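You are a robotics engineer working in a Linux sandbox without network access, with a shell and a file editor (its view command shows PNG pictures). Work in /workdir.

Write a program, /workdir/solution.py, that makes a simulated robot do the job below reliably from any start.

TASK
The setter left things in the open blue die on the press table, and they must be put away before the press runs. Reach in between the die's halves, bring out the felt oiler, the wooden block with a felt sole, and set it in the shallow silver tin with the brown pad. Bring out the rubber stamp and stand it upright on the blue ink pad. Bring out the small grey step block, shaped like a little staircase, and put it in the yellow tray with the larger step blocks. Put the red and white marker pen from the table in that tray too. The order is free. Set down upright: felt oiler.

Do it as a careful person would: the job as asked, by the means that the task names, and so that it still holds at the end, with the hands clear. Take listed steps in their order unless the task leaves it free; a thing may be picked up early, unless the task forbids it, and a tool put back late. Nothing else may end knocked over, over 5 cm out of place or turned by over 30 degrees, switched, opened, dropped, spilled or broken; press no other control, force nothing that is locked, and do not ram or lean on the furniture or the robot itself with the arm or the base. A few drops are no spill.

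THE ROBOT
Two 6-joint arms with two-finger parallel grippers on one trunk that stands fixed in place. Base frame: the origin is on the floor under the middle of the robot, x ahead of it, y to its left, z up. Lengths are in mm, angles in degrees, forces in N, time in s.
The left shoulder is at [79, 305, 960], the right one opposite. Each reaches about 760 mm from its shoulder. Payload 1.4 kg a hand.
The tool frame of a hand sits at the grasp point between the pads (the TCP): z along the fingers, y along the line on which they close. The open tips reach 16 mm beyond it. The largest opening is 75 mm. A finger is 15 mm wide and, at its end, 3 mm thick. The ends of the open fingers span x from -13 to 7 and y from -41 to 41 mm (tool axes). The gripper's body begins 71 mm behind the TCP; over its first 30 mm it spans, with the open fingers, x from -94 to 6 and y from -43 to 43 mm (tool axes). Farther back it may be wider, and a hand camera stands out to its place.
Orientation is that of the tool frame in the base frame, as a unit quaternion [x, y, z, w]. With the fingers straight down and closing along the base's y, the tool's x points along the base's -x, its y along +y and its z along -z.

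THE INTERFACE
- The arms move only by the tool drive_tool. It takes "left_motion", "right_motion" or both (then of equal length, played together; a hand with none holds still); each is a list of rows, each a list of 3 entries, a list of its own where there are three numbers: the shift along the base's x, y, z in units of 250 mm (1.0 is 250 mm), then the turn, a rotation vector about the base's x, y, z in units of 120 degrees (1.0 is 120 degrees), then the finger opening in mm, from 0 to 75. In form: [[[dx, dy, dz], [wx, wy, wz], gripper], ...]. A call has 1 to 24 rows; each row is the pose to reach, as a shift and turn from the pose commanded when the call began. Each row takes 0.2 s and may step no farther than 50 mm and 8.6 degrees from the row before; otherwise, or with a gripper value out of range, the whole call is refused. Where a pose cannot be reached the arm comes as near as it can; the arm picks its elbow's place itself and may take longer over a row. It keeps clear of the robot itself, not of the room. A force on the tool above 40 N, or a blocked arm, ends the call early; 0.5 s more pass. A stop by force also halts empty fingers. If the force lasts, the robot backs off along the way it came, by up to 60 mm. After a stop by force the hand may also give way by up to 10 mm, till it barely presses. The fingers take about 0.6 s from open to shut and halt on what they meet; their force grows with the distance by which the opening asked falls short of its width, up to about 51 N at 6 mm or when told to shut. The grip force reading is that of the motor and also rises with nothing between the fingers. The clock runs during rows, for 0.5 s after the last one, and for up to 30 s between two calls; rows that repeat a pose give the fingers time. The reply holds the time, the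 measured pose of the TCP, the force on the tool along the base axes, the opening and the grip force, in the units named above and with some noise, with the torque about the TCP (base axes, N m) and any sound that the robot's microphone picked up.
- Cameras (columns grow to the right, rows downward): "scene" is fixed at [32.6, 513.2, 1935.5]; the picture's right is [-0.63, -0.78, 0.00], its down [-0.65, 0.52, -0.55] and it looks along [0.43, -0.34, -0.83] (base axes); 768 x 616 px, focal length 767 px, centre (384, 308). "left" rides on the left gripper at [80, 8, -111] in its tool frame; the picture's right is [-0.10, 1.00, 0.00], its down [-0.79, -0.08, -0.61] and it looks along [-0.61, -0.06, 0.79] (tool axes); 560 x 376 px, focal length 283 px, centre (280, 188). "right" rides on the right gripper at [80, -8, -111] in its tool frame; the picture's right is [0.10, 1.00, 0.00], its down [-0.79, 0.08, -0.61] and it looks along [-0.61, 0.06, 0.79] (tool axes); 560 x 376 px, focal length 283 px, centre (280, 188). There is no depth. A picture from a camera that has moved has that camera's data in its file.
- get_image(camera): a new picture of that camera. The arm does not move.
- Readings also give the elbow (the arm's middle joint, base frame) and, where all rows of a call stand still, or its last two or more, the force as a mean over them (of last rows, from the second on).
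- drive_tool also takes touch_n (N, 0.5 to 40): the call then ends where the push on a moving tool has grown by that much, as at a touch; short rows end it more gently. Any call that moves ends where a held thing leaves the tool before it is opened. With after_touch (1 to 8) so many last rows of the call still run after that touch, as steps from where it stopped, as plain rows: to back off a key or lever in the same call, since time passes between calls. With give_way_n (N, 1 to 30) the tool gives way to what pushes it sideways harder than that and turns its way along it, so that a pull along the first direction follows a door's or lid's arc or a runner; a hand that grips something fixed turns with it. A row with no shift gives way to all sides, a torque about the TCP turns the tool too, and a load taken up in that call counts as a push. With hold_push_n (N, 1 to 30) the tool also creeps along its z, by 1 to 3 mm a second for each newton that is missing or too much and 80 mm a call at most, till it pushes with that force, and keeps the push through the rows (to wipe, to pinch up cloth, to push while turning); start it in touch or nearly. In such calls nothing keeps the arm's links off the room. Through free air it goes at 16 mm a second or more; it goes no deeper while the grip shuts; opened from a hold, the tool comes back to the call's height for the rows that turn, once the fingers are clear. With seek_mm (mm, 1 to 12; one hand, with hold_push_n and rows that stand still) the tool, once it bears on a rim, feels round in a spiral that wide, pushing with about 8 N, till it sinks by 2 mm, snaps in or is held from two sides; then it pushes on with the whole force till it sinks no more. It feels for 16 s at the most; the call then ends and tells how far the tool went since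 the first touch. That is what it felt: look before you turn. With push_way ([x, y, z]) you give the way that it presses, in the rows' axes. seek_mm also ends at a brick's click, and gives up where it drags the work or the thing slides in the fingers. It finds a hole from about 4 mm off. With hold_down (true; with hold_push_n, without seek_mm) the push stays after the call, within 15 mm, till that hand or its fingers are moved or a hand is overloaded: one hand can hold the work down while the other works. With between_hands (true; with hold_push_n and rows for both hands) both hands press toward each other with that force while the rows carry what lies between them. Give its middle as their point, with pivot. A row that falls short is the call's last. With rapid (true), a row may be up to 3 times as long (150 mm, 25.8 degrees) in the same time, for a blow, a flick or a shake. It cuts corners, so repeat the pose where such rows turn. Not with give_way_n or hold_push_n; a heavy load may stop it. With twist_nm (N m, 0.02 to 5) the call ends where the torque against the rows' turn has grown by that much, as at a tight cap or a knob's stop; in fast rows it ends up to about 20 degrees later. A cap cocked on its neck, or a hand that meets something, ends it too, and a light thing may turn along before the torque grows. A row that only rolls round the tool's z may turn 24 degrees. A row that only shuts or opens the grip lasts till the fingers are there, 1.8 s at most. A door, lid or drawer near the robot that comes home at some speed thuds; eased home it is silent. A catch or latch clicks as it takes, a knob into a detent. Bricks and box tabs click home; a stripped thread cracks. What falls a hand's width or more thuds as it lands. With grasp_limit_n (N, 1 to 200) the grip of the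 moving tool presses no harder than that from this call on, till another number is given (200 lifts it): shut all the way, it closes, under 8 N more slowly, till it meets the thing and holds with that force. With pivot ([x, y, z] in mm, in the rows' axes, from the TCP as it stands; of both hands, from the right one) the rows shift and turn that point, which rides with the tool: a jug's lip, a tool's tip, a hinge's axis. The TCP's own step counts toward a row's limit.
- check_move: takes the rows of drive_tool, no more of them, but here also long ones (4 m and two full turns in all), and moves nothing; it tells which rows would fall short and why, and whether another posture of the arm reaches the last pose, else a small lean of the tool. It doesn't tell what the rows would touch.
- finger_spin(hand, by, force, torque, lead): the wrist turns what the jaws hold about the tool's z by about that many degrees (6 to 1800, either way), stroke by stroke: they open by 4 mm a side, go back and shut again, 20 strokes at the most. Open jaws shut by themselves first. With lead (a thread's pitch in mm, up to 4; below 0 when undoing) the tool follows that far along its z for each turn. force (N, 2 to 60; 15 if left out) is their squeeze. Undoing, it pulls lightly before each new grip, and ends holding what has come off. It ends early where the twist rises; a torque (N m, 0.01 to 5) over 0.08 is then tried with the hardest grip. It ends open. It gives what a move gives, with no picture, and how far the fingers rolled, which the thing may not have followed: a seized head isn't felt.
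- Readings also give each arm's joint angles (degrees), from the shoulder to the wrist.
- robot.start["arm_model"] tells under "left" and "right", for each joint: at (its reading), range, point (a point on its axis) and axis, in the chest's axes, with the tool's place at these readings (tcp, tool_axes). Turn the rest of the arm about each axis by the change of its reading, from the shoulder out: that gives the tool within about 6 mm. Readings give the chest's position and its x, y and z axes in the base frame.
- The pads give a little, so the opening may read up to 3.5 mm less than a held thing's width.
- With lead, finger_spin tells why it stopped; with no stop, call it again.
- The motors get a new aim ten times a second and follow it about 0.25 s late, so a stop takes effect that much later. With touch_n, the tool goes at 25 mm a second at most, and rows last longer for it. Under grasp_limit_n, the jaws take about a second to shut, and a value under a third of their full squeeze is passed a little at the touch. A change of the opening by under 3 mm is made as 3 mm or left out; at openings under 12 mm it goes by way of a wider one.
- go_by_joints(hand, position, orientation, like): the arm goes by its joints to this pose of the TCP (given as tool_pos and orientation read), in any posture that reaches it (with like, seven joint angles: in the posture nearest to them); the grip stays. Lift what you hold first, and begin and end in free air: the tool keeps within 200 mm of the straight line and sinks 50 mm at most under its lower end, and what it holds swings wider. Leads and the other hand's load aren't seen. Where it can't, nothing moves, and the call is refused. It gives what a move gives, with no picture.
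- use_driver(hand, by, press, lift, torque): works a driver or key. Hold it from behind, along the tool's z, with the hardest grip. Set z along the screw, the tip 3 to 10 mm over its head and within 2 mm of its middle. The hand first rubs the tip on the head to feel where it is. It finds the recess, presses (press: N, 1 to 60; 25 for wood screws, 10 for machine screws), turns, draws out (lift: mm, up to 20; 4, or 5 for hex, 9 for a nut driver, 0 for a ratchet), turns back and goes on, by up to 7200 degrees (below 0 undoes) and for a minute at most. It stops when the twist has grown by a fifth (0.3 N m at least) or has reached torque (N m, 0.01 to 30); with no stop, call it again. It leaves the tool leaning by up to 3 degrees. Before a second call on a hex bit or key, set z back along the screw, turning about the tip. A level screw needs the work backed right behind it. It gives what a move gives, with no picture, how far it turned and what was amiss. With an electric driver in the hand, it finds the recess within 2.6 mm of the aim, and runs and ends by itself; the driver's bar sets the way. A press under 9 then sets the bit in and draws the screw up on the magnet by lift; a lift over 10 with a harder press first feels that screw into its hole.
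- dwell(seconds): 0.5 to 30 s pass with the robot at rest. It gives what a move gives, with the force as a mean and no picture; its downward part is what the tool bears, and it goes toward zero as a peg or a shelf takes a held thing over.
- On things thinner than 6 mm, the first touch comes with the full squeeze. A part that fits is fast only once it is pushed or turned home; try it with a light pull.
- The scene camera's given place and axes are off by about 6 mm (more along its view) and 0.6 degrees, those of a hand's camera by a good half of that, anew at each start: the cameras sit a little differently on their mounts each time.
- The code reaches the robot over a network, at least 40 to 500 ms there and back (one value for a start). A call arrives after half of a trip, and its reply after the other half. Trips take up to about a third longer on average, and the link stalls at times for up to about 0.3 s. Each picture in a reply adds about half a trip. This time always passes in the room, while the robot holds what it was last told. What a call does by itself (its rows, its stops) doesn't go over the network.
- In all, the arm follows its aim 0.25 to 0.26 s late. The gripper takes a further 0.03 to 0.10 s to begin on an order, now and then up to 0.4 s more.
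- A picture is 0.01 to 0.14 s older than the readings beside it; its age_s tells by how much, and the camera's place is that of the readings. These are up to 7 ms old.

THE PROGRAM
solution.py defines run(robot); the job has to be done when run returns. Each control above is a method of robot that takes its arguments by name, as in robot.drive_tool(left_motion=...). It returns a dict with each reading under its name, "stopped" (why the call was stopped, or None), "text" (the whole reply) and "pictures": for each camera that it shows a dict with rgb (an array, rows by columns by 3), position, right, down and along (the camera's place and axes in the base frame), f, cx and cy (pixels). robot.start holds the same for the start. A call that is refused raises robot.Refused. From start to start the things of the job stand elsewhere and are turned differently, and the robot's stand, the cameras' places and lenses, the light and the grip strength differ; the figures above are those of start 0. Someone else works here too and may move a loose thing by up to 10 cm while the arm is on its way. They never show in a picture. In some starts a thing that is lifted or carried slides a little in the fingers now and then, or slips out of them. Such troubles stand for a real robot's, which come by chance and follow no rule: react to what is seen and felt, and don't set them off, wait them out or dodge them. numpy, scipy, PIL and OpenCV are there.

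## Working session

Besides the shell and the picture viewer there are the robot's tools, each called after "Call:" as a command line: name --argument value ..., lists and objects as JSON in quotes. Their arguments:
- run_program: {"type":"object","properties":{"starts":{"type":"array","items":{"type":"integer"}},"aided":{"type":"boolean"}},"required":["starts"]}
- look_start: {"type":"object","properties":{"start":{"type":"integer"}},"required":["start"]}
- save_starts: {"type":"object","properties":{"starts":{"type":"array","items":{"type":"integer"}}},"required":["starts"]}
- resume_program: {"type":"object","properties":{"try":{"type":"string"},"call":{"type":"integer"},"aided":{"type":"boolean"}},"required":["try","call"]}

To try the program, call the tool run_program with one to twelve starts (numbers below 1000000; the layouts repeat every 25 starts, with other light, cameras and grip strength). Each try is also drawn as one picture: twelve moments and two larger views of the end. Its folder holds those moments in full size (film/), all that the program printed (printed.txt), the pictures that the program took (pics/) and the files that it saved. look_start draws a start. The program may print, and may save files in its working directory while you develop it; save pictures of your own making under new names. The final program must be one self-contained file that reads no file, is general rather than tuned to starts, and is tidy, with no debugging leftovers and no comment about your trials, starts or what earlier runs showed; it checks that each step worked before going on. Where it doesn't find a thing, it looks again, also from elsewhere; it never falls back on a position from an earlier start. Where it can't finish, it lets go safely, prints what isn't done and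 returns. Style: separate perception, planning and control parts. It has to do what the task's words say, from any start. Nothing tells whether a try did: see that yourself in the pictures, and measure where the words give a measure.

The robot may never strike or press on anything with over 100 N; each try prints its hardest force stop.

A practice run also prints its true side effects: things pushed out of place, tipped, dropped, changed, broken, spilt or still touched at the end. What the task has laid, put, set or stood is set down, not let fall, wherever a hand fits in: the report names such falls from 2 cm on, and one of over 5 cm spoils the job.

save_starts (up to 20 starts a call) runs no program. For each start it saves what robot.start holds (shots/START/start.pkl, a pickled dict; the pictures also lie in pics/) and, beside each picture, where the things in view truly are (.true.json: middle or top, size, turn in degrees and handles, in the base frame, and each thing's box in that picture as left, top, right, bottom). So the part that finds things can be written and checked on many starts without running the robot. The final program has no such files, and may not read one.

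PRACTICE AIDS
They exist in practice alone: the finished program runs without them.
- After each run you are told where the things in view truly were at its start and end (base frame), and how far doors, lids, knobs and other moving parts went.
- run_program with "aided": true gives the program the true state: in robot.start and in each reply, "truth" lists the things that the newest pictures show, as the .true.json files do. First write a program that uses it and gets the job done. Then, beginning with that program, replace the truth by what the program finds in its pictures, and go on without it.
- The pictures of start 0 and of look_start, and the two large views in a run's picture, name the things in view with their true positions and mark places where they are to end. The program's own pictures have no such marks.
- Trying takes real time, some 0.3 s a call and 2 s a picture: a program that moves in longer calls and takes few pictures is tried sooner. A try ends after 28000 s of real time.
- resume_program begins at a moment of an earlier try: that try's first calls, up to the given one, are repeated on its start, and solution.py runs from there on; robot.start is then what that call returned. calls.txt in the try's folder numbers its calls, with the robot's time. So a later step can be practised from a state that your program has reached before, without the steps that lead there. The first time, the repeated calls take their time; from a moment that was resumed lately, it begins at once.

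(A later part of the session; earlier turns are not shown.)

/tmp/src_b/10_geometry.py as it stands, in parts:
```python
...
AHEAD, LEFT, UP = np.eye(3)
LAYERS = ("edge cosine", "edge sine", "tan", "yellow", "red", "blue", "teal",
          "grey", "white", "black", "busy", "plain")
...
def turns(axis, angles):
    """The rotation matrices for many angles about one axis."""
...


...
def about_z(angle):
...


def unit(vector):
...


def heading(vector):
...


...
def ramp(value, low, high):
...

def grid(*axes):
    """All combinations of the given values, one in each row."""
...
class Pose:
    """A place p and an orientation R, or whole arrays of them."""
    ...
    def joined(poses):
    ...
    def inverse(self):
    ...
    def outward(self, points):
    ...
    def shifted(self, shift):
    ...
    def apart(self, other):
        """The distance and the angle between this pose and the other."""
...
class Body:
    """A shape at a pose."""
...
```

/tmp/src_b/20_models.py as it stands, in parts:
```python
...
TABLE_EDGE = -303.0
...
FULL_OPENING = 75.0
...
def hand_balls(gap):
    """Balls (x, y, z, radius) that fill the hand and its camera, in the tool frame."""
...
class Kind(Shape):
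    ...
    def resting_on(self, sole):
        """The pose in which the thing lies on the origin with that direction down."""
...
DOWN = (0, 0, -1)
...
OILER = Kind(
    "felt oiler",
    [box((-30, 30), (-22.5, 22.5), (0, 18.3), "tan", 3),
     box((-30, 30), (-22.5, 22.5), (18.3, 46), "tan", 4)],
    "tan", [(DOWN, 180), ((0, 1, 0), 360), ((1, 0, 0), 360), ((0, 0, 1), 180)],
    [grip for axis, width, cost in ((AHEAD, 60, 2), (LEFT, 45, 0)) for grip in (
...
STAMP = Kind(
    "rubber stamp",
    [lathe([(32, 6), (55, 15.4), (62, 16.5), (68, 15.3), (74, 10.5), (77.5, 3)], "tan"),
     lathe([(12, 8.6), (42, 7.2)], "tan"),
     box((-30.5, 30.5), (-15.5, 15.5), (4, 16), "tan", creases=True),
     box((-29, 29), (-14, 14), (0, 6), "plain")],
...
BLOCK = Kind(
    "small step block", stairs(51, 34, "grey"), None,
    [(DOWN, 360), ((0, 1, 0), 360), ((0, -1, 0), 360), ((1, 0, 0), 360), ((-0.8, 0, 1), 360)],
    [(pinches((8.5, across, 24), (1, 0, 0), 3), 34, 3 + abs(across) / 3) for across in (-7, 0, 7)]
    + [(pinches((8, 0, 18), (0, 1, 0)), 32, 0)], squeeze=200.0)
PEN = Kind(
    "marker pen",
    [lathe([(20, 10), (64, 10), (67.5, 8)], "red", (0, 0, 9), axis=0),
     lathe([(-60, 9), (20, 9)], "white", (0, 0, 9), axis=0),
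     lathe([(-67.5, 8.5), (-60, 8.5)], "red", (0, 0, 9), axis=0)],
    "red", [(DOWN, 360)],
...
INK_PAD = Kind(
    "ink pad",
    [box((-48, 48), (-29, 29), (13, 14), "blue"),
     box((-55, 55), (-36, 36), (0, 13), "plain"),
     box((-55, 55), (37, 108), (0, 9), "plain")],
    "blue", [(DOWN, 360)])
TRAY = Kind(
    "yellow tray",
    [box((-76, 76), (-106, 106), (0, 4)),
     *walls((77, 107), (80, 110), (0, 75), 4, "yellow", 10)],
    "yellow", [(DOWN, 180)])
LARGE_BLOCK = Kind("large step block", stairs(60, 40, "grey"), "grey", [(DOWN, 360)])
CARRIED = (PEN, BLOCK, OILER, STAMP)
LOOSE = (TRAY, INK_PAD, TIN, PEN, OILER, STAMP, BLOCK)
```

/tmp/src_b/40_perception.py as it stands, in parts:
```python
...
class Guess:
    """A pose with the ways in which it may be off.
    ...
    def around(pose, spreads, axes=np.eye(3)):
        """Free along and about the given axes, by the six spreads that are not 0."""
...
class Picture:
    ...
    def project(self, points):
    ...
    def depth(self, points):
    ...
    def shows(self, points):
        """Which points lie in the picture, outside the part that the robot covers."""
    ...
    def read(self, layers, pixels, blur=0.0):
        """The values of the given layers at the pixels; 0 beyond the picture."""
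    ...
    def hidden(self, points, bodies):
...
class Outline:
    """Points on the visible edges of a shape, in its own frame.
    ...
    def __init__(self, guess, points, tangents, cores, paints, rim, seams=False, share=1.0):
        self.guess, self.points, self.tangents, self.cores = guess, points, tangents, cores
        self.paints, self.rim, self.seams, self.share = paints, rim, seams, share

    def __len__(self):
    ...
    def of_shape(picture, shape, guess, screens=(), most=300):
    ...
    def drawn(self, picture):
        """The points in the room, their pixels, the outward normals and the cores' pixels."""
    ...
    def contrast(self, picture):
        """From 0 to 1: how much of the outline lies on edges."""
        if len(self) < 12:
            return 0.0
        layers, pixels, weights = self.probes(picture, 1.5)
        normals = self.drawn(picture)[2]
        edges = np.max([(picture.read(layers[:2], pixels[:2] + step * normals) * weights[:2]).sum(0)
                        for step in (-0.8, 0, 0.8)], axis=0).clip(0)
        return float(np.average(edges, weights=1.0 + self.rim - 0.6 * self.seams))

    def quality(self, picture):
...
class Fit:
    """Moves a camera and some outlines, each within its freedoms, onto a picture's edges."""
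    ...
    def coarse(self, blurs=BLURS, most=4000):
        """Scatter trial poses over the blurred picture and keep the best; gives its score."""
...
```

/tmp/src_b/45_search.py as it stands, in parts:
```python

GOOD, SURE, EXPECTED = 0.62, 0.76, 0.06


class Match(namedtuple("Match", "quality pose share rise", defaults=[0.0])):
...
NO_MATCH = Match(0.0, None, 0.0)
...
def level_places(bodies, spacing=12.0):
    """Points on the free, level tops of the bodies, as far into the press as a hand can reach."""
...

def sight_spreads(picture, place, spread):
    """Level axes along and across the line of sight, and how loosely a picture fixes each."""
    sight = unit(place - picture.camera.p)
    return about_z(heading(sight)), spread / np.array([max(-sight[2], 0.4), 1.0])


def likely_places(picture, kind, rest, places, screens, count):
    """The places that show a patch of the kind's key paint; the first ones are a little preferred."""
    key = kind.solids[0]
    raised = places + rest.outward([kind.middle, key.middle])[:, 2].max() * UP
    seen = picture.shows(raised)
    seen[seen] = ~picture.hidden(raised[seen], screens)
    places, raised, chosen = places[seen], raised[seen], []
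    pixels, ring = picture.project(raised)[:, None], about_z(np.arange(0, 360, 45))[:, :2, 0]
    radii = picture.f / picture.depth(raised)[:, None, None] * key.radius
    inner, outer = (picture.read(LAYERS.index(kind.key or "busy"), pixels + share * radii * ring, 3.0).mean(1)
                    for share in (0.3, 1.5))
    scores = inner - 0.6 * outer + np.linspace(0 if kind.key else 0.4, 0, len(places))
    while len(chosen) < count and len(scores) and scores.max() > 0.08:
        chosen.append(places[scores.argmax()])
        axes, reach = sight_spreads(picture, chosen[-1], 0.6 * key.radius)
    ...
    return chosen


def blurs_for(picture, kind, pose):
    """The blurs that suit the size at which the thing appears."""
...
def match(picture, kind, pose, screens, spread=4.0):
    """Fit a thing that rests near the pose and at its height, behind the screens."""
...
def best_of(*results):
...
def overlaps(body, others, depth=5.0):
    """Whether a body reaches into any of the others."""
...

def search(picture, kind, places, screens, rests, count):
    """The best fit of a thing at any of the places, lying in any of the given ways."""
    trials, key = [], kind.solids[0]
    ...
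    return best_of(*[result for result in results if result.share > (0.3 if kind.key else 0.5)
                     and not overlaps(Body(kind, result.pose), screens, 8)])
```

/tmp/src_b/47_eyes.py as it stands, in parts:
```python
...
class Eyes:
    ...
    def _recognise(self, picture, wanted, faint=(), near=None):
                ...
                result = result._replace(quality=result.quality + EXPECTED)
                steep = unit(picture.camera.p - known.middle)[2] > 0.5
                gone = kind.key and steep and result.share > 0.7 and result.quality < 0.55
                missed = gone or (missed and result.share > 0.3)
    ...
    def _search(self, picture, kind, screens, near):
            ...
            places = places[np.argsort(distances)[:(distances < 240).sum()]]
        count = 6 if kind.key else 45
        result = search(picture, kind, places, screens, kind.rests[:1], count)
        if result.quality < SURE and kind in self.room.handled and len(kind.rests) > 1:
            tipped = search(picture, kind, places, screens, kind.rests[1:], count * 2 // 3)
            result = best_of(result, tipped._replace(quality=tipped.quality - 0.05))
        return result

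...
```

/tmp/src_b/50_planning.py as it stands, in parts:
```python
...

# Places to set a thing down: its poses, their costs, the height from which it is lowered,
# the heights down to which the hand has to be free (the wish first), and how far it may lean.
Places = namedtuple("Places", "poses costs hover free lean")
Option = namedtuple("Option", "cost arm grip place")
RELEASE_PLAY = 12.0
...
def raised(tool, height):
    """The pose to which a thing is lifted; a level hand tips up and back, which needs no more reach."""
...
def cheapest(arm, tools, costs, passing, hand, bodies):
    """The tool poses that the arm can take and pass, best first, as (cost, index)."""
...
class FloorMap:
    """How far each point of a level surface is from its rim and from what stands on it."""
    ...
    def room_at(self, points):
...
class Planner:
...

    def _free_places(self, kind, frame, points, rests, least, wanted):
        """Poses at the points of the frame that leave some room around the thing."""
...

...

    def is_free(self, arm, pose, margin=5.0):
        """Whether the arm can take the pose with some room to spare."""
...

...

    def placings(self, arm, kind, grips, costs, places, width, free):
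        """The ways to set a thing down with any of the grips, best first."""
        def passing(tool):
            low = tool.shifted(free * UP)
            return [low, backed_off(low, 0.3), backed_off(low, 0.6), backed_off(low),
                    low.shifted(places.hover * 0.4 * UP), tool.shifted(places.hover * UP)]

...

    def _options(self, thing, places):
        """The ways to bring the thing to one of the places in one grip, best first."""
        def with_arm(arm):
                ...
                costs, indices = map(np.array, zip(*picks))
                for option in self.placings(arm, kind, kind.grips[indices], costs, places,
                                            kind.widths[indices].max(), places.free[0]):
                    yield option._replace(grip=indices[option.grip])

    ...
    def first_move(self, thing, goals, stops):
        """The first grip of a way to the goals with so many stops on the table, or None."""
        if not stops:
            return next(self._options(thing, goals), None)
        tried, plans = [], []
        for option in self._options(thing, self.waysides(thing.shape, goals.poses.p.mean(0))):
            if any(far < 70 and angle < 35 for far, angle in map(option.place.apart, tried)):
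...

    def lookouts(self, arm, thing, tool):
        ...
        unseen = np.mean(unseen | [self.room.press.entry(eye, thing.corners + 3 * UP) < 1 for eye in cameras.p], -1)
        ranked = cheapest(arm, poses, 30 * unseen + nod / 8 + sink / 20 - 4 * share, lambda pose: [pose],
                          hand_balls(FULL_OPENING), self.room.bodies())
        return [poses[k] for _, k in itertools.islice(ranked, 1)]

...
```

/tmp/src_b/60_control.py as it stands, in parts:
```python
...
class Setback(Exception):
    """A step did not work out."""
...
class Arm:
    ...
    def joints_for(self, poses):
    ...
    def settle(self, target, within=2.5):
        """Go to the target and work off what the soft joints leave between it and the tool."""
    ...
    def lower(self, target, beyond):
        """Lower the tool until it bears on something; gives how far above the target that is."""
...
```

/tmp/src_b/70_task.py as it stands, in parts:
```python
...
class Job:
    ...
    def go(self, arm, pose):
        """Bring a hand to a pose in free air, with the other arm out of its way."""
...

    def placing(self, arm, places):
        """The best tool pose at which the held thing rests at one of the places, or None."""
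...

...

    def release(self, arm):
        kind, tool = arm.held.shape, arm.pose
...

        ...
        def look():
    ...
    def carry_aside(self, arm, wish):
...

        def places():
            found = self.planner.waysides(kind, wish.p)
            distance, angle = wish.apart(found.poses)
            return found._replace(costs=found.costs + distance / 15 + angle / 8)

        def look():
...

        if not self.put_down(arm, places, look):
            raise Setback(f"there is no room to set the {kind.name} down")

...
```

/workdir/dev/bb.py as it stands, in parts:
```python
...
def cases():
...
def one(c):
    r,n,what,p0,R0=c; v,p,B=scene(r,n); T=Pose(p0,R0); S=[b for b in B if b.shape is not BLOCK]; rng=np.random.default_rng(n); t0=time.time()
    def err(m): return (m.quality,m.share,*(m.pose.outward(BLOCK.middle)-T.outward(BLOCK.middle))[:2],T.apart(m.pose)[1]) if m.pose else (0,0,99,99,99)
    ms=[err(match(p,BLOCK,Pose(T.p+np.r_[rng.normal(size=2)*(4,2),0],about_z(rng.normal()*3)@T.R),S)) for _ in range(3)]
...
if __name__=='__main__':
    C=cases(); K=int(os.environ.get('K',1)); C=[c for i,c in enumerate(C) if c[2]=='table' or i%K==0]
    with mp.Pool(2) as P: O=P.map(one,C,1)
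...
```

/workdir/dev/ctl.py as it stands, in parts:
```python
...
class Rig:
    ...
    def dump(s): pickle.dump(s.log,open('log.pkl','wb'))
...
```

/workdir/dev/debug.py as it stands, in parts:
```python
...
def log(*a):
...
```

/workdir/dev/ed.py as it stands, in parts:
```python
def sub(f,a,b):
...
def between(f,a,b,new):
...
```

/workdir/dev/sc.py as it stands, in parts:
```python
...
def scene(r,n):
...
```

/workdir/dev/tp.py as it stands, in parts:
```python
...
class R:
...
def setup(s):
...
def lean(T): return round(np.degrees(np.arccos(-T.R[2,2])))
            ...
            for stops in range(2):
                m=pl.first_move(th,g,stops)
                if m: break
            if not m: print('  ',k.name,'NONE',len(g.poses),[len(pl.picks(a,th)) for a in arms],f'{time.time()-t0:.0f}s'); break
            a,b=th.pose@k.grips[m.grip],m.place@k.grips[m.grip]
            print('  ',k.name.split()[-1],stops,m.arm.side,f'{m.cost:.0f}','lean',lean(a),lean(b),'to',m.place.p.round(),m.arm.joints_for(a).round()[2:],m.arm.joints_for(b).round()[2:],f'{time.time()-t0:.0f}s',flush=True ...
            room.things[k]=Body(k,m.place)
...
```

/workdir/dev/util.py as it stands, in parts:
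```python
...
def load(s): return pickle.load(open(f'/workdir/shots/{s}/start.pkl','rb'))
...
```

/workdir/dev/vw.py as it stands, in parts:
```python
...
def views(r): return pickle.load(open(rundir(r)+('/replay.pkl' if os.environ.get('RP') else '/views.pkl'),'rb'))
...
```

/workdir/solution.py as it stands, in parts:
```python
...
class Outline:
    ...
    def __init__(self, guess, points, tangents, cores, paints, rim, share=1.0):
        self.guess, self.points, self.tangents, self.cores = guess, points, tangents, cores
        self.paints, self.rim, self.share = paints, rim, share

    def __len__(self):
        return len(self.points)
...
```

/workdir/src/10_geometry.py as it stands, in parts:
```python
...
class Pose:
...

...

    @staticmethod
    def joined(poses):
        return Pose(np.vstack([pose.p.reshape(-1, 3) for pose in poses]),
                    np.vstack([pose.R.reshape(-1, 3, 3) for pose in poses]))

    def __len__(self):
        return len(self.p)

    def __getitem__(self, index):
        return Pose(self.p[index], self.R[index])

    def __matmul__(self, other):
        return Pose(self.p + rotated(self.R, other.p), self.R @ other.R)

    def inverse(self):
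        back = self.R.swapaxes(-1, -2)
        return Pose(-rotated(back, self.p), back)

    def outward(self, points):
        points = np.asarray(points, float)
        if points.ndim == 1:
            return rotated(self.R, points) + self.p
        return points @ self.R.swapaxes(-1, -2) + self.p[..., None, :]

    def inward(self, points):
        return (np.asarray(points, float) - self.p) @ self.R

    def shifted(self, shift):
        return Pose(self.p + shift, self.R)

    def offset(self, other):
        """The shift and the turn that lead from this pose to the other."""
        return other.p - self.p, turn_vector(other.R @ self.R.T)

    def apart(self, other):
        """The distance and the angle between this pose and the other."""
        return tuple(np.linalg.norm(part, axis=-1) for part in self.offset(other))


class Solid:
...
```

```bash
cd /workdir/dev; export OMP_NUM_THREADS=1 OPENBLAS_NUM_THREADS=1; cat > e5.py <<'E'
import sys; sys.argv=['x','m']
from bb import *
C={c[:2]:c for c in cases()}
GREY=LAYERS.index('grey')
def parts(picture,o,shifts):
    points,pixels,normals,cores=o.drawn(picture)
    layers,probes,weights=o.probes(picture,1.5); layers[2:]=GREY
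    moves=np.float32(picture.project(points[::8]+shifts[:,None])-pixels[::8]).repeat(8,1)[:,None,:len(o)]
    probes=np.float32(probes); weights=np.float32(weights); w=np.float32(1+o.rim-.6*o.seams); w/=w.sum()
    rd=picture.read(layers,probes+moves,1.0)*weights
    nb=np.mean([(picture.read(layers[:2],probes[:2]+np.float32(s*normals)+moves,1.0)*weights[:2]).sum(1).clip(0)@w for s in (-3,3)],0)
    return rd[:,:2].sum(1)@w, rd[:,2:].sum(1).mean(1), nb
def sweep(picture,kind,pose):
    o=Outline.of_shape(picture,kind,Guess(pose),most=100)
    if len(o)<12: return -1,pose
    axes,spreads=sight_spreads(picture,pose.p,12); n=int(np.clip(14*picture.f/picture.depth(pose.p),6,15))
    sh=(grid(*[np.linspace(-1,1,n)]*2)*spreads)@axes.T[:2]
    e,g,nb=parts(picture,o,sh); sc=(e+.4*g-.7*nb)*o.share**.5
    return sc.max(),pose.shifted(sh[sc.argmax()])
def one(key):
    r,n,what,p0,R0=C[key]; v,p,B=scene(r,n); T=Pose(p0,R0); S=[b for b in B if b.shape is not BLOCK]; t0=time.time()
    rng=np.random.default_rng(n); near=T.p+np.r_[rng.normal(size=2)*(8,40),20]
    places=level_places(S); d=np.linalg.norm(places-near,axis=1); places=places[np.argsort(d)[:(d<240).sum()]]
    tab=r=='15:11' and n>90
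    pl=likely_places(p,BLOCK,BLOCK.rests[0][0],places,S,20 if tab else 40)
    tr=[sweep(p,BLOCK,Pose(q,about_z(y))@rest) for q in pl for rest,_ in BLOCK.rests[:5 if tab else 1] for y in range(0,360,15)]
    tr.sort(key=lambda t:-t[0]); t1=time.time()-t0; out=[]
    for sc,pose in itertools.islice((t for t in tr if t[0]>0 and not overlaps(Body(BLOCK,t[1]),S,8)),10):
        m=match(p,BLOCK,pose,S); o=Outline.of_shape(p,BLOCK,Guess(m.pose.shifted(m.rise*UP)),S)
        if m.share>.5 and len(o)>12:
            e,g,nb=parts(p,o,np.zeros((1,3))); d=m.pose.outward(BLOCK.middle)-T.outward(BLOCK.middle)
            out.append((sc,m.quality,m.share,e[0],g[0],nb[0],np.linalg.norm(d),T.apart(m.pose)[1]))
    return key,what,np.array(out).reshape(-1,8),t1
keys=[k for i,(k,c) in enumerate(C.items()) if c[2]=='table' or (c[2]=='die' and i%3!=1) or (c[2]=='none' and i%3==0)]
with mp.Pool(2) as P: O=P.map(one,keys,1)
pickle.dump(O,open('/tmp/e5.pkl','wb'))
E
timeout 570 python e5.py; cat > e6.py <<'E'
import pickle,numpy as np
O=pickle.load(open('/tmp/e5.pkl','rb'))
for key,what,A,t in O:
    s=A[:,3]+.4*A[:,4]-.7*A[:,5]; ok=(A[:,6]<12)&(A[:,7]<12)&(what!='none'); o=f'{key} {what} {t:.0f}s'
    for m in (ok,~ok):
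        if m.any(): k=np.flatnonzero(m)[s[m].argmax()]; o+=f' | #{k} s {s[k]:.2f} q {A[k,1]:.2f} g {A[k,4]:.2f} nb {A[k,5]:.2f} d {A[k,6]:.0f} {A[k,7]:.0f}°'
        else: o+=' | -'
    print(o)
E
python e6.py
```

```text
('11', 42) die 10s | #0 s 0.45 q 0.63 g 0.57 nb 0.20 d 7 2° | #6 s 0.40 q 0.54 g 0.54 nb 0.20 d 6 14°
('11', 49) die 10s | #0 s 0.54 q 0.79 g 0.44 nb 0.21 d 2 0° | #1 s 0.53 q 0.78 g 0.48 nb 0.24 d 3 60°
('11', 52) die 7s | #0 s 0.45 q 0.76 g 0.45 nb 0.26 d 5 0° | #1 s 0.41 q 0.70 g 0.45 nb 0.24 d 1 13°
('12:2', 42) die 6s | #0 s 0.56 q 0.78 g 0.46 nb 0.19 d 5 0° | #1 s 0.33 q 0.58 g 0.52 nb 0.21 d 11 77°
('12:2', 47) die 8s | #0 s 0.47 q 0.61 g 0.58 nb 0.17 d 6 2° | #2 s 0.42 q 0.53 g 0.56 nb 0.14 d 5 14°
('12:4', 52) die 8s | #3 s 0.57 q 0.68 g 0.55 nb 0.08 d 2 0° | #7 s 0.42 q 0.50 g 0.51 nb 0.08 d 13 90°
('12:4', 54) die 7s | #1 s 0.54 q 0.73 g 0.47 nb 0.15 d 2 1° | #5 s 0.43 q 0.57 g 0.49 nb 0.13 d 19 105°
('12:4', 60) die 9s | #7 s 0.53 q 0.80 g 0.41 nb 0.25 d 2 0° | #0 s 0.35 q 0.65 g 0.41 nb 0.28 d 5 14°
('12:4', 155) none 9s | - | #2 s 0.33 q 0.57 g 0.32 nb 0.23 d 167 165°
('12:4', 161) none 11s | - | #0 s 0.38 q 0.37 g 0.59 nb 0.18 d 120 90°
('12:4', 174) none 10s | - | #3 s 0.27 q 0.35 g 0.38 nb 0.11 d 228 180°
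('12:4', 196) none 12s | - | #8 s 0.30 q 0.53 g 0.23 nb 0.14 d 91 90°
('13:0', 46) die 11s | #1 s 0.57 q 0.79 g 0.48 nb 0.18 d 2 1° | #5 s 0.40 q 0.60 g 0.51 nb 0.14 d 18 105°
('13:0', 51) die 12s | #0 s 0.54 q 0.75 g 0.48 nb 0.22 d 2 0° | #4 s 0.34 q 0.57 g 0.42 nb 0.20 d 13 90°
('13:0', 53) die 11s | #0 s 0.54 q 0.77 g 0.42 nb 0.23 d 2 0° | #1 s 0.43 q 0.70 g 0.44 nb 0.28 d 9 18°
('13:0', 132) none 8s | - | #0 s 0.35 q 0.30 g 0.52 nb 0.09 d 180 90°
('13:7', 13) die 6s | - | #1 s 0.29 q 0.69 g 0.29 nb 0.44 d 85 32°
('13:7', 52) die 10s | #0 s 0.55 q 0.74 g 0.53 nb 0.12 d 2 0° | #5 s 0.48 q 0.64 g 0.50 nb 0.13 d 12 90°
('13:7', 57) die 9s | #0 s 0.51 q 0.74 g 0.50 nb 0.20 d 2 0° | #1 s 0.45 q 0.69 g 0.54 nb 0.20 d 24 1°
('13:7', 62) die 10s | #0 s 0.43 q 0.78 g 0.41 nb 0.22 d 0 0° | #1 s 0.40 q 0.76 g 0.44 nb 0.23 d 6 15°
('13:7', 71) die 12s | #0 s 0.52 q 0.78 g 0.49 nb 0.23 d 3 0° | #7 s 0.42 q 0.66 g 0.46 nb 0.23 d 16 91°
('13:7', 73) die 15s | #5 s 0.47 q 0.85 g 0.41 nb 0.28 d 2 0° | #1 s 0.42 q 0.78 g 0.43 nb 0.30 d 4 15°
('15:2', 13) die 6s | - | #3 s 0.28 q 0.22 g 0.56 nb 0.05 d 225 135°
('15:2', 43) die 9s | #8 s 0.27 q 0.56 g 0.38 nb 0.27 d 1 0° | #0 s 0.48 q 0.70 g 0.46 nb 0.29 d 65 104°
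('15:2', 47) die 11s | #0 s 0.59 q 0.73 g 0.44 nb 0.12 d 1 1° | #8 s 0.55 q 0.68 g 0.46 nb 0.14 d 2 12°
('15:2', 55) die 8s | - | #5 s 0.40 q 0.67 g 0.46 nb 0.26 d 66 93°
('15:2', 59) die 12s | #2 s 0.47 q 0.70 g 0.45 nb 0.27 d 1 0° | #0 s 0.41 q 0.68 g 0.42 nb 0.27 d 3 13°
('15:11', 55) die 8s | #3 s 0.55 q 0.68 g 0.54 nb 0.11 d 2 2° | #4 s 0.42 q 0.59 g 0.48 nb 0.11 d 22 13°
('15:11', 61) die 10s | #0 s 0.38 q 0.67 g 0.44 nb 0.21 d 2 1° | #3 s 0.34 q 0.63 g 0.42 nb 0.23 d 69 102°
('15:11', 64) die 11s | #5 s 0.45 q 0.75 g 0.39 nb 0.25 d 2 0° | #1 s 0.41 q 0.69 g 0.46 nb 0.25 d 54 105°
('15:15', 41) die 10s | - | #0 s 0.49 q 0.65 g 0.56 nb 0.16 d 15 59°
('15:15', 43) die 11s | #2 s 0.43 q 0.62 g 0.47 nb 0.16 d 2 1° | #1 s 0.38 q 0.59 g 0.46 nb 0.14 d 5 14°
('15:15', 122) none 11s | - | #2 s 0.32 q 0.36 g 0.48 nb 0.09 d 91 103°
('15:18', 77) die 9s | #0 s 0.49 q 0.68 g 0.57 nb 0.14 d 6 2° | #6 s 0.40 q 0.52 g 0.54 nb 0.11 d 19 72°
('15:18', 79) die 11s | #8 s 0.46 q 0.68 g 0.43 nb 0.16 d 2 1° | #3 s 0.41 q 0.65 g 0.43 nb 0.16 d 4 14°
('15:18', 154) none 11s | - | #1 s 0.28 q 0.43 g 0.52 nb 0.16 d 55 105°
('15:11', 98) table 31s | #9 s 0.46 q 0.68 g 0.41 nb 0.16 d 0 1° | #4 s 0.34 q 0.44 g 0.44 nb 0.13 d 8 180°
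('15:11', 100) table 33s | #6 s 0.37 q 0.47 g 0.41 nb 0.09 d 11 1° | #3 s 0.35 q 0.45 g 0.42 nb 0.10 d 11 180°
('15:11', 119) table 30s | #7 s 0.40 q 0.62 g 0.35 nb 0.15 d 1 1° | #0 s 0.34 q 0.50 g 0.43 nb 0.20 d 28 145°
('15:11', 122) table 27s | #0 s 0.56 q 0.72 g 0.38 nb 0.12 d 1 1° | #3 s 0.40 q 0.54 g 0.29 nb 0.12 d 1 180°
('15:11', 126) table 30s | #1 s 0.55 q 0.74 g 0.36 nb 0.14 d 1 1° | #3 s 0.40 q 0.56 g 0.28 nb 0.13 d 0 180°
('15:11', 128) none 29s | - | #0 s 0.34 q 0.41 g 0.48 nb 0.13 d 171 90°
('15:11', 134) none 30s | - | #2 s 0.44 q 0.60 g 0.59 nb 0.35 d 117 153°
```

```bash
cd /workdir/dev; export OMP_NUM_THREADS=1 OPENBLAS_NUM_THREADS=1; cat ed.py; python - <<'E'
from ed import *
f='/workdir/src/40_perception.py'
sub(f,'''        return float(np.average(edges, weights=1.0 + self.rim - 0.6 * self.seams))
''','''        return float(np.average(edges, weights=self.weights))

    def distinctness(self, picture, shifts):
        """For each shift of a grey thing: how well it lies on edges, rather than among them."""
        points, pixels, normals, _ = self.drawn(picture)
        layers, probes, signs = self.probes(picture, 1.5)
        layers[2:], signs = LAYERS.index("grey"), np.float32(signs)
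        moves = (picture.project(points[::8] + shifts[:, None]) - pixels[::8]).repeat(8, 1)
        probes = np.float32(probes) + np.float32(moves[:, None, :len(self)])
        on, *beside = ((picture.read(layers[:2], probes[:, :2] + np.float32(step * normals), 1.0)
                        * signs[:2]).sum(1) for step in (0, -3, 3))
        paint = (picture.read(layers[2:], probes[:, 2:], 1.0) * signs[2:]).sum(1).mean(1)
        return np.average(on - 0.35 * np.clip(beside, 0, 1).sum(0), 1, self.weights) + 0.4 * paint
''')
sub(f,'''        self.paints, self.rim, self.seams, self.share = paints, rim, seams, share
''','''        self.paints, self.rim, self.share = paints, rim, share
        self.weights = 1.0 + rim - 0.6 * seams
''')
f='/workdir/src/45_search.py'
between(f,'def search(picture','MOST_NONE' if 0 else '''                     and not overlaps(Body(kind, result.pose), screens, 8)])
''','XXX') if 0 else None
s=open(f).read(); i=s.index('def search(picture')
s=s[:i]+'''def first_fit(picture, kind, pose):
    """A quick fit of a thing that lies roughly at the pose, as (score, pose)."""
    axes, spreads = sight_spreads(picture, pose.p, max(8, kind.solids[0].radius / 4))
    guess = Guess.around(pose, [*spreads, 0, 0, 0, 7], axes)
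    outline = Outline.of_shape(picture, kind, guess, most=95)
    if len(outline) < 12:
        return 0.0, pose
    if kind.key:
        score = Fit(picture, Guess(picture.camera), [outline]).coarse(blurs_for(picture, kind, pose)[:2], 160)
        return score * outline.share ** 0.5, guess.pose
    steps = np.linspace(-1.5, 1.5, int(np.clip(14 * picture.f / picture.depth(pose.p), 6, 15)))
    shifts = grid(steps, steps) * spreads @ axes.T[:2]
    scores = outline.distinctness(picture, shifts)
    return scores.max() * outline.share ** 0.5, pose.shifted(shifts[scores.argmax()])


def search(picture, kind, places, screens, rests, count):
    """The best fit of a thing at any of the places, lying in any of the given ways."""
    trials, results = [], []
    for place in likely_places(picture, kind, rests[0][0], places, screens, count):
        for rest, period in rests:
            for yaw in range(0, period, 20 if kind.key else 12):
                pose = Pose(place, about_z(yaw)) @ rest
                pose = pose.shifted((place - pose.outward(kind.solids[0].middle)) * (1, 1, 0))
                trials.append(first_fit(picture, kind, pose))
    trials.sort(key=lambda trial: -trial[0])
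    poses = (pose for score, pose in trials if score > 0 and not overlaps(Body(kind, pose), screens, 8))
    for pose in itertools.islice(poses, 8 if kind.key else 24):
        result = match(picture, kind, pose, screens)
        if result.share > (0.3 if kind.key else 0.5) and not overlaps(Body(kind, result.pose), screens, 8):
            if not kind.key:
                outline = Outline.of_shape(picture, kind, Guess(result.pose.shifted(result.rise * UP)), screens)
                doubt = 0.5 * (0.45 - outline.distinctness(picture, np.zeros((1, 3)))[0])
                result = result._replace(quality=result.quality - doubt)
            results.append(result)
    return best_of(*results)
'''
open(f,'w').write(s)
sub(f,'''    seen = picture.shows(raised)
    seen[seen] = ~picture.hidden(raised[seen], screens)
''','''    seen = picture.shows(raised) & (steepness(picture, places) > (0 if kind.key else GRAZING))
    seen[seen] = ~picture.hidden(raised[seen], screens)
''')
sub(f,'''def sight_spreads(picture, place, spread):
    """Level axes along and across the line of sight, and how loosely a picture fixes each."""
    sight = unit(place - picture.camera.p)
    return about_z(heading(sight)), spread / np.array([max(-sight[2], 0.4), 1.0])
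''','''def steepness(picture, places):
    """The sine of the angle by which the camera looks down on the places."""
    return unit(picture.camera.p - places)[..., 2]


def sight_spreads(picture, place, spread):
    """Level axes along and across the line of sight, and how loosely a picture fixes each."""
    return (about_z(heading(place - picture.camera.p)),
            spread / np.array([max(steepness(picture, place), 0.4), 1.0]))
''')
sub(f,'''GOOD, SURE, EXPECTED = 0.62, 0.76, 0.06
''','''GOOD, SURE, EXPECTED = 0.62, 0.76, 0.06
GRAZING = 0.12
''')
f='/workdir/src/47_eyes.py'
sub(f,'''                steep = unit(picture.camera.p - known.middle)[2] > 0.5
''','''                steep = steepness(picture, known.middle) > 0.5
''')
sub(f,'''        count = 6 if kind.key else 45
''','''        count = 6 if kind.key else 36
''')
sub(f,'''count * 2 // 3)
            result = best_of(result, tipped._replace(quality=tipped.quality - 0.05))
''','''count // 2 + 1)
            if tipped.worth > result.worth + 0.05:
                return tipped
''')
E
python - <<'E'
import sys; sys.argv=['x','m']
from bb import *
for c in cases():
    if c[2]=='die':
        v=[v for v in views(c[0]) if v['n']==c[1]][0]; print((c[0],c[1],round(float(unit(v['camera'][0]-c[3])[2]),2)),end=' ')
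E
```

```text
def sub(f,a,b):
    f='/workdir/src/'+f if '/' not in f else f
    s=open(f).read(); assert s.count(a)==1,(f,s.count(a),a); open(f,'w').write(s.replace(a,b,1))
def between(f,a,b,new):
    f='/workdir/src/'+f if '/' not in f else f
    s=open(f).read(); i=s.index(a); j=s.index(b,i) if b else len(s); open(f,'w').write(s[:i]+new+s[j:])
('11', 42, 0.2) ('11', 44, 0.09) ('11', 49, 0.09) ('11', 52, 0.23) ('12:2', 13, 0.07) ('12:2', 42, 0.27) ('12:2', 47, 0.23) ('12:2', 52, 0.06) ('12:4', 52, 0.26) ('12:4', 54, 0.25) ('12:4', 56, 0.22) ('12:4', 60, 0.05) ('13:0', 46, 0.26) ('13:0', 49, 0.23) ('13:0', 51, 0.11) ('13:0', 53, 0.05) ('13:7', 13, 0.04) ('13:7', 52, 0.26) ('13:7', 54, 0.25) ('13:7', 57, 0.23) ('13:7', 62, 0.04) ('13:7', 69, 0.22) ('13:7', 71, 0.23) ('13:7', 73, 0.04) ('15:2', 13, 0.05) ('15:2', 37, 0.27) ('15:2', 43, -0.01) ('15:2', 47, -0.03) ('15:2', 50, 0.02) ('15:2', 55, -0.01) ('15:2', 59, -0.02) ('15:11', 55, 0.26) ('15:11', 58, 0.23) ('15:11', 61, 0.02) ('15:11', 64, 0.0) ('15:15', 39, 0.25) ('15:15', 41, 0.22) ('15:15', 43, 0.11) ('15:15', 45, 0.05) ('15:18', 72, 0.25) ('15:18', 77, 0.23) ('15:18', 79, 0.04) ('15:18', 81, -0.02) 
```

```bash
cd /workdir/dev; export OMP_NUM_THREADS=1 OPENBLAS_NUM_THREADS=1; python - <<'E'
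from ed import *
sub('/workdir/dev/bb.py',"C=[c for i,c in enumerate(C) if c[2]=='table' or i%K==0]","C=[c for i,c in enumerate(C) if c[2]=='table' or (c[2]=='none' and i%K==0) or (c[2]=='die' and unit([v for v in views(c[0]) if v['n']==c[1]][0]['camera'][0]-c[3])[2]>.13)]")
E
K=3 timeout 575 python bb.py s
```

```text
die 21 match q0/10/50 [58.9 62.3 73.3] err50/90/max [2.3 3.9 5.3] ang [1.3 3.  7.9]
die 21 search q0/10/50 [56.2 61.6 75. ] err50/90/max [ 2.3  7.4 19.5] ang [3.5 5.3 5.6]
  bad m [('11', 42, 0.59, 4.0), ('12:2', 47, 0.59, 3.0)]
  bad s [('11', 42, 0.63, 20.0, 4.0), ('12:2', 47, 0.62, 6.0, 5.0), ('12:4', 56, 0.59, 3.0, 5.0), ('15:11', 58, 0.62, 13.0, 3.0), ('15:18', 72, 0.56, 3.0, 6.0)]
table 5 match q0/10/50 [61.2 62.6 68.5] err50/90/max [0.4 1.  6.5] ang [0.3 1.1 1.4]
table 5 search q0/10/50 [49.4 57.1 72.1] err50/90/max [ 0.4 55.7 92.3] ang [ 1.6 11.2 17.5]
  bad m []
  bad s [('15:11', 119, 0.49, 92.0, 18.0)]
none 9 match q [24.8 38.2 41.4] search q [43.2 50.  58.2] [(('15:11', 134), 0.58)]
time 767.0585334300995
```

```bash
cd /workdir/dev; export OMP_NUM_THREADS=1 OPENBLAS_NUM_THREADS=1; python - <<'E'
from ed import *
f='45_search.py'
between(f,'''    for pose in itertools.islice(poses, 8 if kind.key else 24):''',None,'''    for count in (8 if kind.key else 24, 4, 2):
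        results += [judged(picture, kind, pose, screens) for pose in itertools.islice(poses, count)]
        poses = [result.pose for result in sorted(results, key=lambda result: -result.worth) if result.pose]
    return best_of(*results)
''')
sub(f,'''def search(picture''','''def judged(picture, kind, pose, screens):
    """The match of a thing at a place where it was not expected."""
    result = match(picture, kind, pose, screens)
    if result.share < (0.3 if kind.key else 0.5) or overlaps(Body(kind, result.pose), screens, 8):
        return NO_MATCH
    outline = Outline.of_shape(picture, kind, Guess(result.pose.shifted(result.rise * UP)), screens)
    if kind.key or len(outline) < 12:
        return result
    return result._replace(quality=result.quality + outline.distinctness(picture, np.zeros((1, 3)))[0] / 2 - 0.19)


def search(picture''')
sub(f,"if result.pose]","if result.share]")
E
sed -i 's/ if m.pose else (0,0,99,99,99)/ if m.share else (0,0,99,99,99)/' bb.py; K=3 timeout 575 python bb.py s
```

```text
die 21 match q0/10/50 [58.9 62.3 73.3] err50/90/max [2.3 3.9 5.3] ang [1.3 3.  7.9]
die 21 search q0/10/50 [61.1 67.4 79.9] err50/90/max [ 2.4  6.5 12. ] ang [2.4 5.1 5.3]
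  bad m [('11', 42, 0.59, 4.0), ('12:2', 47, 0.59, 3.0)]
  bad s [('11', 42, 0.69, 12.0, 4.0), ('15:18', 72, 0.61, 4.0, 3.0)]
table 5 match q0/10/50 [61.2 62.6 68.5] err50/90/max [0.4 1.  6.5] ang [0.3 1.1 1.4]
table 5 search q0/10/50 [53.4 60.9 75.6] err50/90/max [ 0.5 55.7 92.4] ang [ 1.2 11.2 17.5]
  bad m []
  bad s [('15:11', 119, 0.53, 92.0, 17.0)]
none 9 match q [24.8 38.2 41.4] search q [48.3 53.8 63.2] [(('15:11', 134), 0.63)]
time 563.6130604743958
```

```bash
cd /workdir/dev; export OMP_NUM_THREADS=1 OPENBLAS_NUM_THREADS=1; python - <<'E'
from ed import *
sub('20_models.py','CARRIED = (PEN, BLOCK, OILER, STAMP)','CARRIED = (BLOCK, PEN, OILER, STAMP)')
f='50_planning.py'
between(f,'# Places to set a thing down','Option =','''# Places to set a thing down: its poses and their costs; the heights over them from which it is
# lowered, down to which the hand has to be free, and at which it may be let go; the hand's lean.
Places = namedtuple("Places", "poses costs hover free drop lean", defaults=[55, 0, 12, 40])
''')
between(f,'    def _free_places','    def is_free','''    @staticmethod
    def _free_places(kind, bodies, points, rests, least, wanted):
        """Poses at the points that leave some room around the thing, and their costs."""
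        floor = FloorMap(bodies, points.p[0, 2])
        points = points[floor.room_at(points.p) > least + 8]
        poses, costs = [], []
        for (rest, cost), yaw in itertools.product(rests, range(0, 360, 15)):
            trials = points @ (Pose(R=about_z(yaw)) @ rest)
            clearance = floor.room_at(trials.outward(kind.skin)).min(-1)
            poses.append(trials[clearance > least])
            costs.append(cost + 10 * np.exp((least - clearance[clearance > least]) / wanted))
        return Pose.joined(poses), np.concatenate(costs)

    def goals(self, kind, home):
        """Sets of places at which a thing counts as put away in its home, the best set first."""
        body = self.room.things[home]
        if home is not TRAY:
            yaws = grid((0, 180) if home is INK_PAD else (0, 90, 180, 270), (-16, -8, 0, 8, 16))
            costs = (yaws[:, 1] / 8) ** 2 + 4 * (yaws[:, 0] % 180 > 0)
            return [Places(body.pose @ Pose(home.solids[0].high * UP, about_z(yaws.sum(1))), costs)]
        rests = [kind.resting_on(sole) for sole in turns(AHEAD, np.arange(-120, 121, 10)) @ DOWN]
        heights = np.array([rest.outward(kind.middle)[2] for rest in rests])
        rests = list(zip(rests, heights - heights.min()))
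        floor, anywhere = (
            self._free_places(kind, bodies, body.pose @ Pose(grid(xs, ys, [4])), rests, 2, 6)
            for bodies, xs, ys in ((self.room.bodies(kind), range(-66, 67, 6), range(-96, 97, 4)),
                                   ([body], range(-40, 41, 20), range(-60, 61, 20))))
        return ([Places(*floor, hover=88, free=free, drop=42) for free in (10, 21, 32)]
                + [Places(*anywhere, hover=100, free=46, drop=58)])

    def waysides(self, kind, near):
        """Free places on the table at which a thing can be left for another grip."""
        points = grid(TABLE_EDGE + np.array([50, 65, 80, 110, 150, 190]), range(-900, 901, 15), [0])
        rests = [(rest, 12 * (rest.R[2, 2] < 0.9)) for rest, _ in kind.rests[:3]]
        poses, costs = self._free_places(kind, self.room.bodies(kind), self.room.press.pose @ Pose(points),
                                         rests, 8, 12)
        return Places(poses, costs + np.linalg.norm(poses.p - near, axis=1) / 100, lean=110)

''')
sub(f,'def placings(self, arm, kind, grips, costs, places, width, free):','def placings(self, arm, kind, grips, costs, places, width):')
sub(f,'low = tool.shifted(free * UP)','low = tool.shifted(places.free * UP)')
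sub(f,'low.shifted(places.hover * 0.4 * UP), tool.shifted(places.hover * UP)]','low.shifted(places.hover * 0.4 * UP), tool.shifted(places.hover * UP)]')
sub(f,'''kind.grips[indices], costs, places,
                                            kind.widths[indices].max(), places.free[0]):''','''kind.grips[indices], costs, places,
                                            kind.widths[indices].max()):''')
sub(f,'''            return next(self._options(thing, goals), None)
''','''            return next((option for places in goals for option in self._options(thing, places)), None)
''')
sub(f,'self.waysides(thing.shape, goals.poses.p.mean(0))','self.waysides(thing.shape, goals[-1].poses.p.mean(0))')
sub(f,'''        ranked = cheapest(arm, poses, 30 * unseen + nod / 8 + sink / 20 - 4 * share, lambda pose: [pose],
                          hand_balls(FULL_OPENING), self.room.bodies())
''','''        flat = 1 - ramp(unit(cameras.p - thing.pose.p)[:, 2], 0.05, 0.2)
        ranked = cheapest(arm, poses, 30 * unseen + 10 * flat + nod / 8 + sink / 20 - 4 * share,
                          lambda pose: [pose], hand_balls(FULL_OPENING), self.room.bodies())
''')
f='70_task.py'
between(f,'    def placing(self','    def release','''    def placing(self, arm, goals, wish=None):
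        """The best tool pose at which the held thing rests at one of the goals, with its set."""
        nods = np.array([0, -4, 4, -8, 8])
        grips = arm.held.pose.inverse() @ Pose(R=turns(LEFT, nods))
        for places in (places for places in goals if len(places.poses)):
            if wish is not None:
                distance, angle = (wish @ arm.held.pose).apart(places.poses)
                places = places._replace(costs=places.costs + np.minimum((distance + angle) / 6, 14))
            for option in self.planner.placings(arm, arm.held.shape, grips, (nods / 2) ** 2, places, arm.gap):
                log("  placing", places.free, round(option.cost, 1), option.place.p, nods[option.grip], arm.joints_for(option.place @ grips[option.grip]))
                return option.place @ grips[option.grip], places
        return None, None

    def put_down(self, arm, find_goals, look):
        """Carry the held thing over one of the goals, look again, and set it down.

        Tells whether there was a place for it.
        """
        tool, places = self.placing(arm, find_goals())
        for _ in range(4):
            if tool is None:
                return False
            self.go(arm, tool.shifted(places.hover * UP))
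            look()
            before, (tool, places) = tool, self.placing(arm, find_goals(), tool)
            if tool is not None and np.less(before.apart(tool), (30, 20)).all():
                break
        else:
            raise Setback(f"the place for the {arm.held.shape.name} keeps changing")
        arm.settle(tool.shifted(places.hover * UP), 4)
        arm.settle(tool.shifted((places.hover - 42) * UP))
        if arm.lower(tool, 14) > places.drop:
            raise Setback(f"something is in the way of the {arm.held.shape.name}")
        self.release(arm)
        return True

''')
sub(f,'''        def places():
            found = self.planner.waysides(kind, wish.p)
            distance, angle = wish.apart(found.poses)
            return found._replace(costs=found.costs + distance / 15 + angle / 8)
''','''        def goals():
            places = self.planner.waysides(kind, wish.p)
            distance, angle = wish.apart(places.poses)
            return [places._replace(costs=places.costs + distance / 15 + angle / 8)]
''')
sub(f,'self.put_down(arm, places, look)','self.put_down(arm, goals, look)')
sub('/workdir/dev/tp.py',"len(g.poses)","[len(x.poses) for x in g]")
sub('/workdir/dev/tp.py',"m=pl.first_move(th,g,stops)\n                if m: break","""for tier,gg in enumerate(g):
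                    m=pl.first_move(th,[gg],stops)
                    if m: break
                if m: break""")
sub('/workdir/dev/tp.py',"stops,m.arm.side","stops,'tier',tier,m.arm.side")
E
(timeout 550 python tp.py "[0,1,2,3,4,5,7,8,9,10,11,12]" > /tmp/tp1.txt 2>&1 & timeout 550 python tp.py "[13,14,15,16,17,18,19,20,21,22,23,24]" > /tmp/tp2.txt 2>&1; wait); cat /tmp/tp1.txt /tmp/tp2.txt | grep -v "oiler\|stamp" | cut -c1-75
```

```text
start 0 [650. 280. 900.] 4
   block 0 tier 0 left 37 lean 84 24 to [427.  56. 918.] [ 43.   7. 105.   
   pen 0 tier 0 left 31 lean 28 28 to [524.  50. 907.] [ 66.  54. 110.  89.
start 1 [650. 280. 900.] 4
   block 0 tier 0 left 37 lean 84 24 to [427.  56. 918.] [ 42.   7. 105.   
   pen 0 tier 0 left 31 lean 32 32 to [518.  50. 905.] [ 69.  45.  74. -68.
start 2 [600. 130. 900.] 4
   block 0 tier 0 right 39 lean 90 10 to [ 375. -100.  920.] [ 34.   1. 124
   pen 0 tier 0 right 37 lean 36 22 to [ 470. -100.  907.] [ 44.  54. 113. 
start 3 [600. 130. 900.] 4
   block 0 tier 0 right 38 lean 90 10 to [ 368. -102.  920.] [ 34.   1. 124
   pen 0 tier 1 left 26 lean 33 38 to [465. -89. 907.] [ 79.  55. 120.  91.
start 4 [ 650. -220.  900.] 4
   block 0 tier 0 right 33 lean 87 17 to [ 428. -444.  919.] [59. -5. 86. -
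   pen 0 tier 0 right 30 lean 25 25 to [ 510. -481.  905.] [ 67.  59. 109. 
start 5 [650. 280. 900.] 4
   block 0 tier 0 left 37 lean 84 24 to [427.  56. 918.] [ 43.   7. 105.   
   pen 0 tier 0 left 31 lean 28 28 to [518.  50. 905.] [ 66.  54.  71. -89.
start 7 [ 650. -220.  900.] 4
   block 0 tier 0 right 32 lean 87 17 to [ 431. -428.  919.] [59. -5. 86. -
   pen 0 tier 0 right 30 lean 28 28 to [ 522. -450.  905.] [ 69.  48. 103. 
start 8 [ 650. -220.  900.] 2
   block 0 tier 3 right 22 lean 84 14 to [ 387. -450.  919.] [50.  4. 86. -
   pen 0 tier 0 right 16 lean 21 21 to [ 469. -429.  906.] [ 64.  58.  78. 
start 9 [ 650. -220.  900.] 4
   block 0 tier 0 right 33 lean 87 17 to [ 431. -428.  919.] [59. -5. 86. -
   pen 0 tier 0 right 29 lean 25 25 to [ 518. -450.  905.] [ 67.  56. 107. 
start 10 [ 650. -220.  900.] 4
   block 0 tier 0 right 32 lean 87 17 to [ 431. -428.  919.] [59. -5. 86. -
   pen 0 tier 0 right 29 lean 33 33 to [ 522. -450.  905.] [ 65.  51. 114. 
start 11 [600. -70. 900.] 4
   block 0 tier 0 right 32 lean 84 14 to [ 386. -246.  919.] [ 71.  -5. 103
   pen 0 tier 0 right 31 lean 32 25 to [ 475. -248.  905.] [ 54.  46.  89. 
start 12 [600. 130. 900.] 4
   block 0 tier 0 right 39 lean 90 10 to [ 375. -100.  920.] [ 34.   1. 124
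   pen 0 tier 1 left 30 lean 33 38 to [ 482. -100.  905.] [ 84.  52.  60. -
start 13 [ 650. -220.  900.] 4
   block 0 tier 0 right 32 lean 87 17 to [ 431. -428.  919.] [59. -5. 86. -
   pen 0 tier 0 right 30 lean 36 31 to [ 516. -450.  905.] [ 69.  44. 113. 
start 14 [600. 130. 900.] 3
   block 0 tier 0 right 32 lean 90 10 to [ 354. -101.  920.] [ 34.   1. 124
   pen 0 tier 0 left 29 lean 32 27 to [402. -48. 905.] [ 87.  42.  69. -79.
start 15 [600.  30. 900.] 4
   block 0 tier 0 right 32 lean 87 7 to [ 375. -188.  920.] [ 61.  -6. 115.
   pen 0 tier 0 right 32 lean 22 22 to [ 472. -200.  905.] [ 59.  55.  93. 
start 16 [600. 130. 900.] 4
   block 0 tier 0 right 39 lean 90 10 to [ 375. -100.  920.] [ 34.   1. 124
   pen 0 tier 1 left 27 lean 33 38 to [ 470. -100.  907.] [ 81.  51. 118.  
start 17 [600. 180. 900.] 3
   block 0 tier 0 left 35 lean 84 24 to [352. -66. 918.] [ 49.   5. 117.   
   pen 0 tier 0 left 29 lean 33 30 to [395. -50. 906.] [ 91.  38. 110.  62.
start 18 [600.  80. 900.] 4
   block 0 tier 0 right 34 lean 87 17 to [ 381. -128.  919.] [ 49.  -0. 120
   pen 0 tier 0 right 30 lean 38 33 to [ 466. -150.  905.] [ 47.  43. 100. 
start 19 [600. 130. 900.] 4
   block 0 tier 0 right 39 lean 90 10 to [ 375. -100.  920.] [ 35.   1. 124
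   pen 0 tier 1 left 29 lean 32 38 to [ 482. -100.  905.] [ 89.  41.  69. -
start 20 [650. 280. 900.] 3
   block 0 tier 0 left 25 lean 87 17 to [414.  95. 919.] [ 49.  -1. 105.   
   pen 0 tier 0 left 29 lean 32 32 to [524.  50. 907.] [ 74.  47. 112.  81.
start 21 [600. -70. 900.] 4
   block 0 tier 0 right 31 lean 84 14 to [ 381. -278.  919.] [ 71.  -5. 103
   pen 0 tier 0 right 29 lean 32 27 to [ 462. -300.  905.] [ 64.  44.  82. 
start 22 [600. -70. 900.] 4
   block 0 tier 0 right 31 lean 87 7 to [ 384. -305.  920.] [ 75. -11. 104.
   pen 0 tier 0 right 28 lean 35 29 to [ 466. -338.  905.] [ 51.  48.  75. 
start 23 [650. 280. 900.] 4
   block 0 tier 0 left 37 lean 84 24 to [427.  56. 918.] [ 42.   7. 105.   
   pen 0 tier 0 left 29 lean 32 32 to [524.  50. 907.] [ 74.  43. 107.  70.
start 24 [600. 130. 900.] 4
   block 0 tier 0 right 39 lean 90 10 to [ 375. -100.  920.] [ 34.   1. 124
   pen 0 tier 0 right 35 lean 38 27 to [ 461. -100.  906.] [ 46.  47.  70. 
```

```bash
cd /workdir/dev; export OMP_NUM_THREADS=1 OPENBLAS_NUM_THREADS=1; grep -h "oiler\|stamp" /tmp/tp1.txt /tmp/tp2.txt | awk '{print $1,$2,$5,$6}' | tr '\n' ';'; python - <<'E'
import sys; sys.argv=['x']
from tp import *
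room,arms,pl=setup(8); print([b.pose.p for b in room.blocks],room.things[TRAY].pose.p,heading(room.things[TRAY].pose.R[:,0]))
g=pl.goals(BLOCK,TRAY); print([len(x.poses) for x in g]); th=room.things[BLOCK]
for a in arms:
    picks=pl.picks(a,th); print(len(picks))
    if not picks: continue
    costs,ind=map(np.array,zip(*picks)); grips=BLOCK.grips[ind]; places=g[0]
    down = -np.einsum("pk,gk->pg", places.poses.R[:, 2], grips.R[..., 2]); print((down>np.cos(np.radians(40))).sum())
    for P in g:
        t0=time.time(); o=next(pl.placings(a,BLOCK,grips,costs,P,34),None); print(o and (o.cost,o.place.p),time.time()-t0)
E
```

```text
oiler 1 left 36;oiler 0 left 10;stamp 1 left 27;stamp 0 left 5;oiler 1 left 36;oiler 0 left 10;stamp 1 left 30;stamp 0 left 8;oiler 1 left 31;oiler 0 left 6;stamp 1 left 24;stamp 0 left 4;oiler 1 left 31;oiler 0 left 6;stamp 1 left 25;stamp 0 left 5;oiler 1 right 38;oiler 0 left 8;stamp 1 right 28;stamp 0 right 5;oiler 1 left 36;oiler 0 left 10;stamp 1 left 28;stamp 0 left 6;oiler 1 right 38;oiler 0 left 8;stamp 1 right 30;stamp 0 right 6;oiler 1 right 38;oiler 0 left 8;stamp 1 right 28;stamp 0 right 5;oiler 1 right 38;oiler 0 left 8;stamp 1 right 29;stamp 0 right 5;oiler 1 right 38;oiler 0 left 8;stamp 1 right 28;stamp 0 right 4;oiler 1 left 37;oiler 0 left 8;stamp 1 right 26;stamp 0 right 4;oiler 1 left 32;oiler 0 left 7;stamp 1 left 24;stamp 0 left 4;oiler 1 right 39;oiler 0 left 9;stamp 1 right 32;stamp 0 right 8;oiler 1 left 31;oiler 0 left 7;stamp 1 left 24;stamp 0 left 4;oiler 1 left 33;oiler 0 left 7;stamp 1 left 29;stamp 0 left 4;oiler 1 left 32;oiler 0 left 7;stamp 1 left 25;stamp 0 left 5;oiler 1 left 32;oiler 0 left 7;stamp 1 left 24;stamp 0 left 4;oiler 1 left 32;oiler 0 left 7;stamp 1 left 25;stamp 0 left 4;oiler 1 left 32;oiler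 0 left 7;stamp 1 left 24;stamp 0 left 3;oiler 1 left 36;oiler 0 left 10;stamp 1 left 26;stamp 0 left 4;oiler 1 left 37;oiler 0 left 8;rubber stamp  ;oiler 1 left 36;oiler 0 left 7;rubber stamp  ;oiler 1 left 36;oiler 0 left 10;stamp 1 left 29;stamp 0 left 8;oiler 1 left 32;oiler 0 left 7;stamp 1 left 24;stamp 0 left 4;[array([ 385., -492.,  904.]), array([ 463., -508.,  904.])] [ 441. -465.  900.] -101.0
[108044, 108044, 108044, 18654]
0
10
371044
None 1.2306556701660156
None 1.183021068572998
None 1.6158983707427979
(21.626558833128428, array([ 387.4, -450.4,  919. ])) 0.9124562740325928
```

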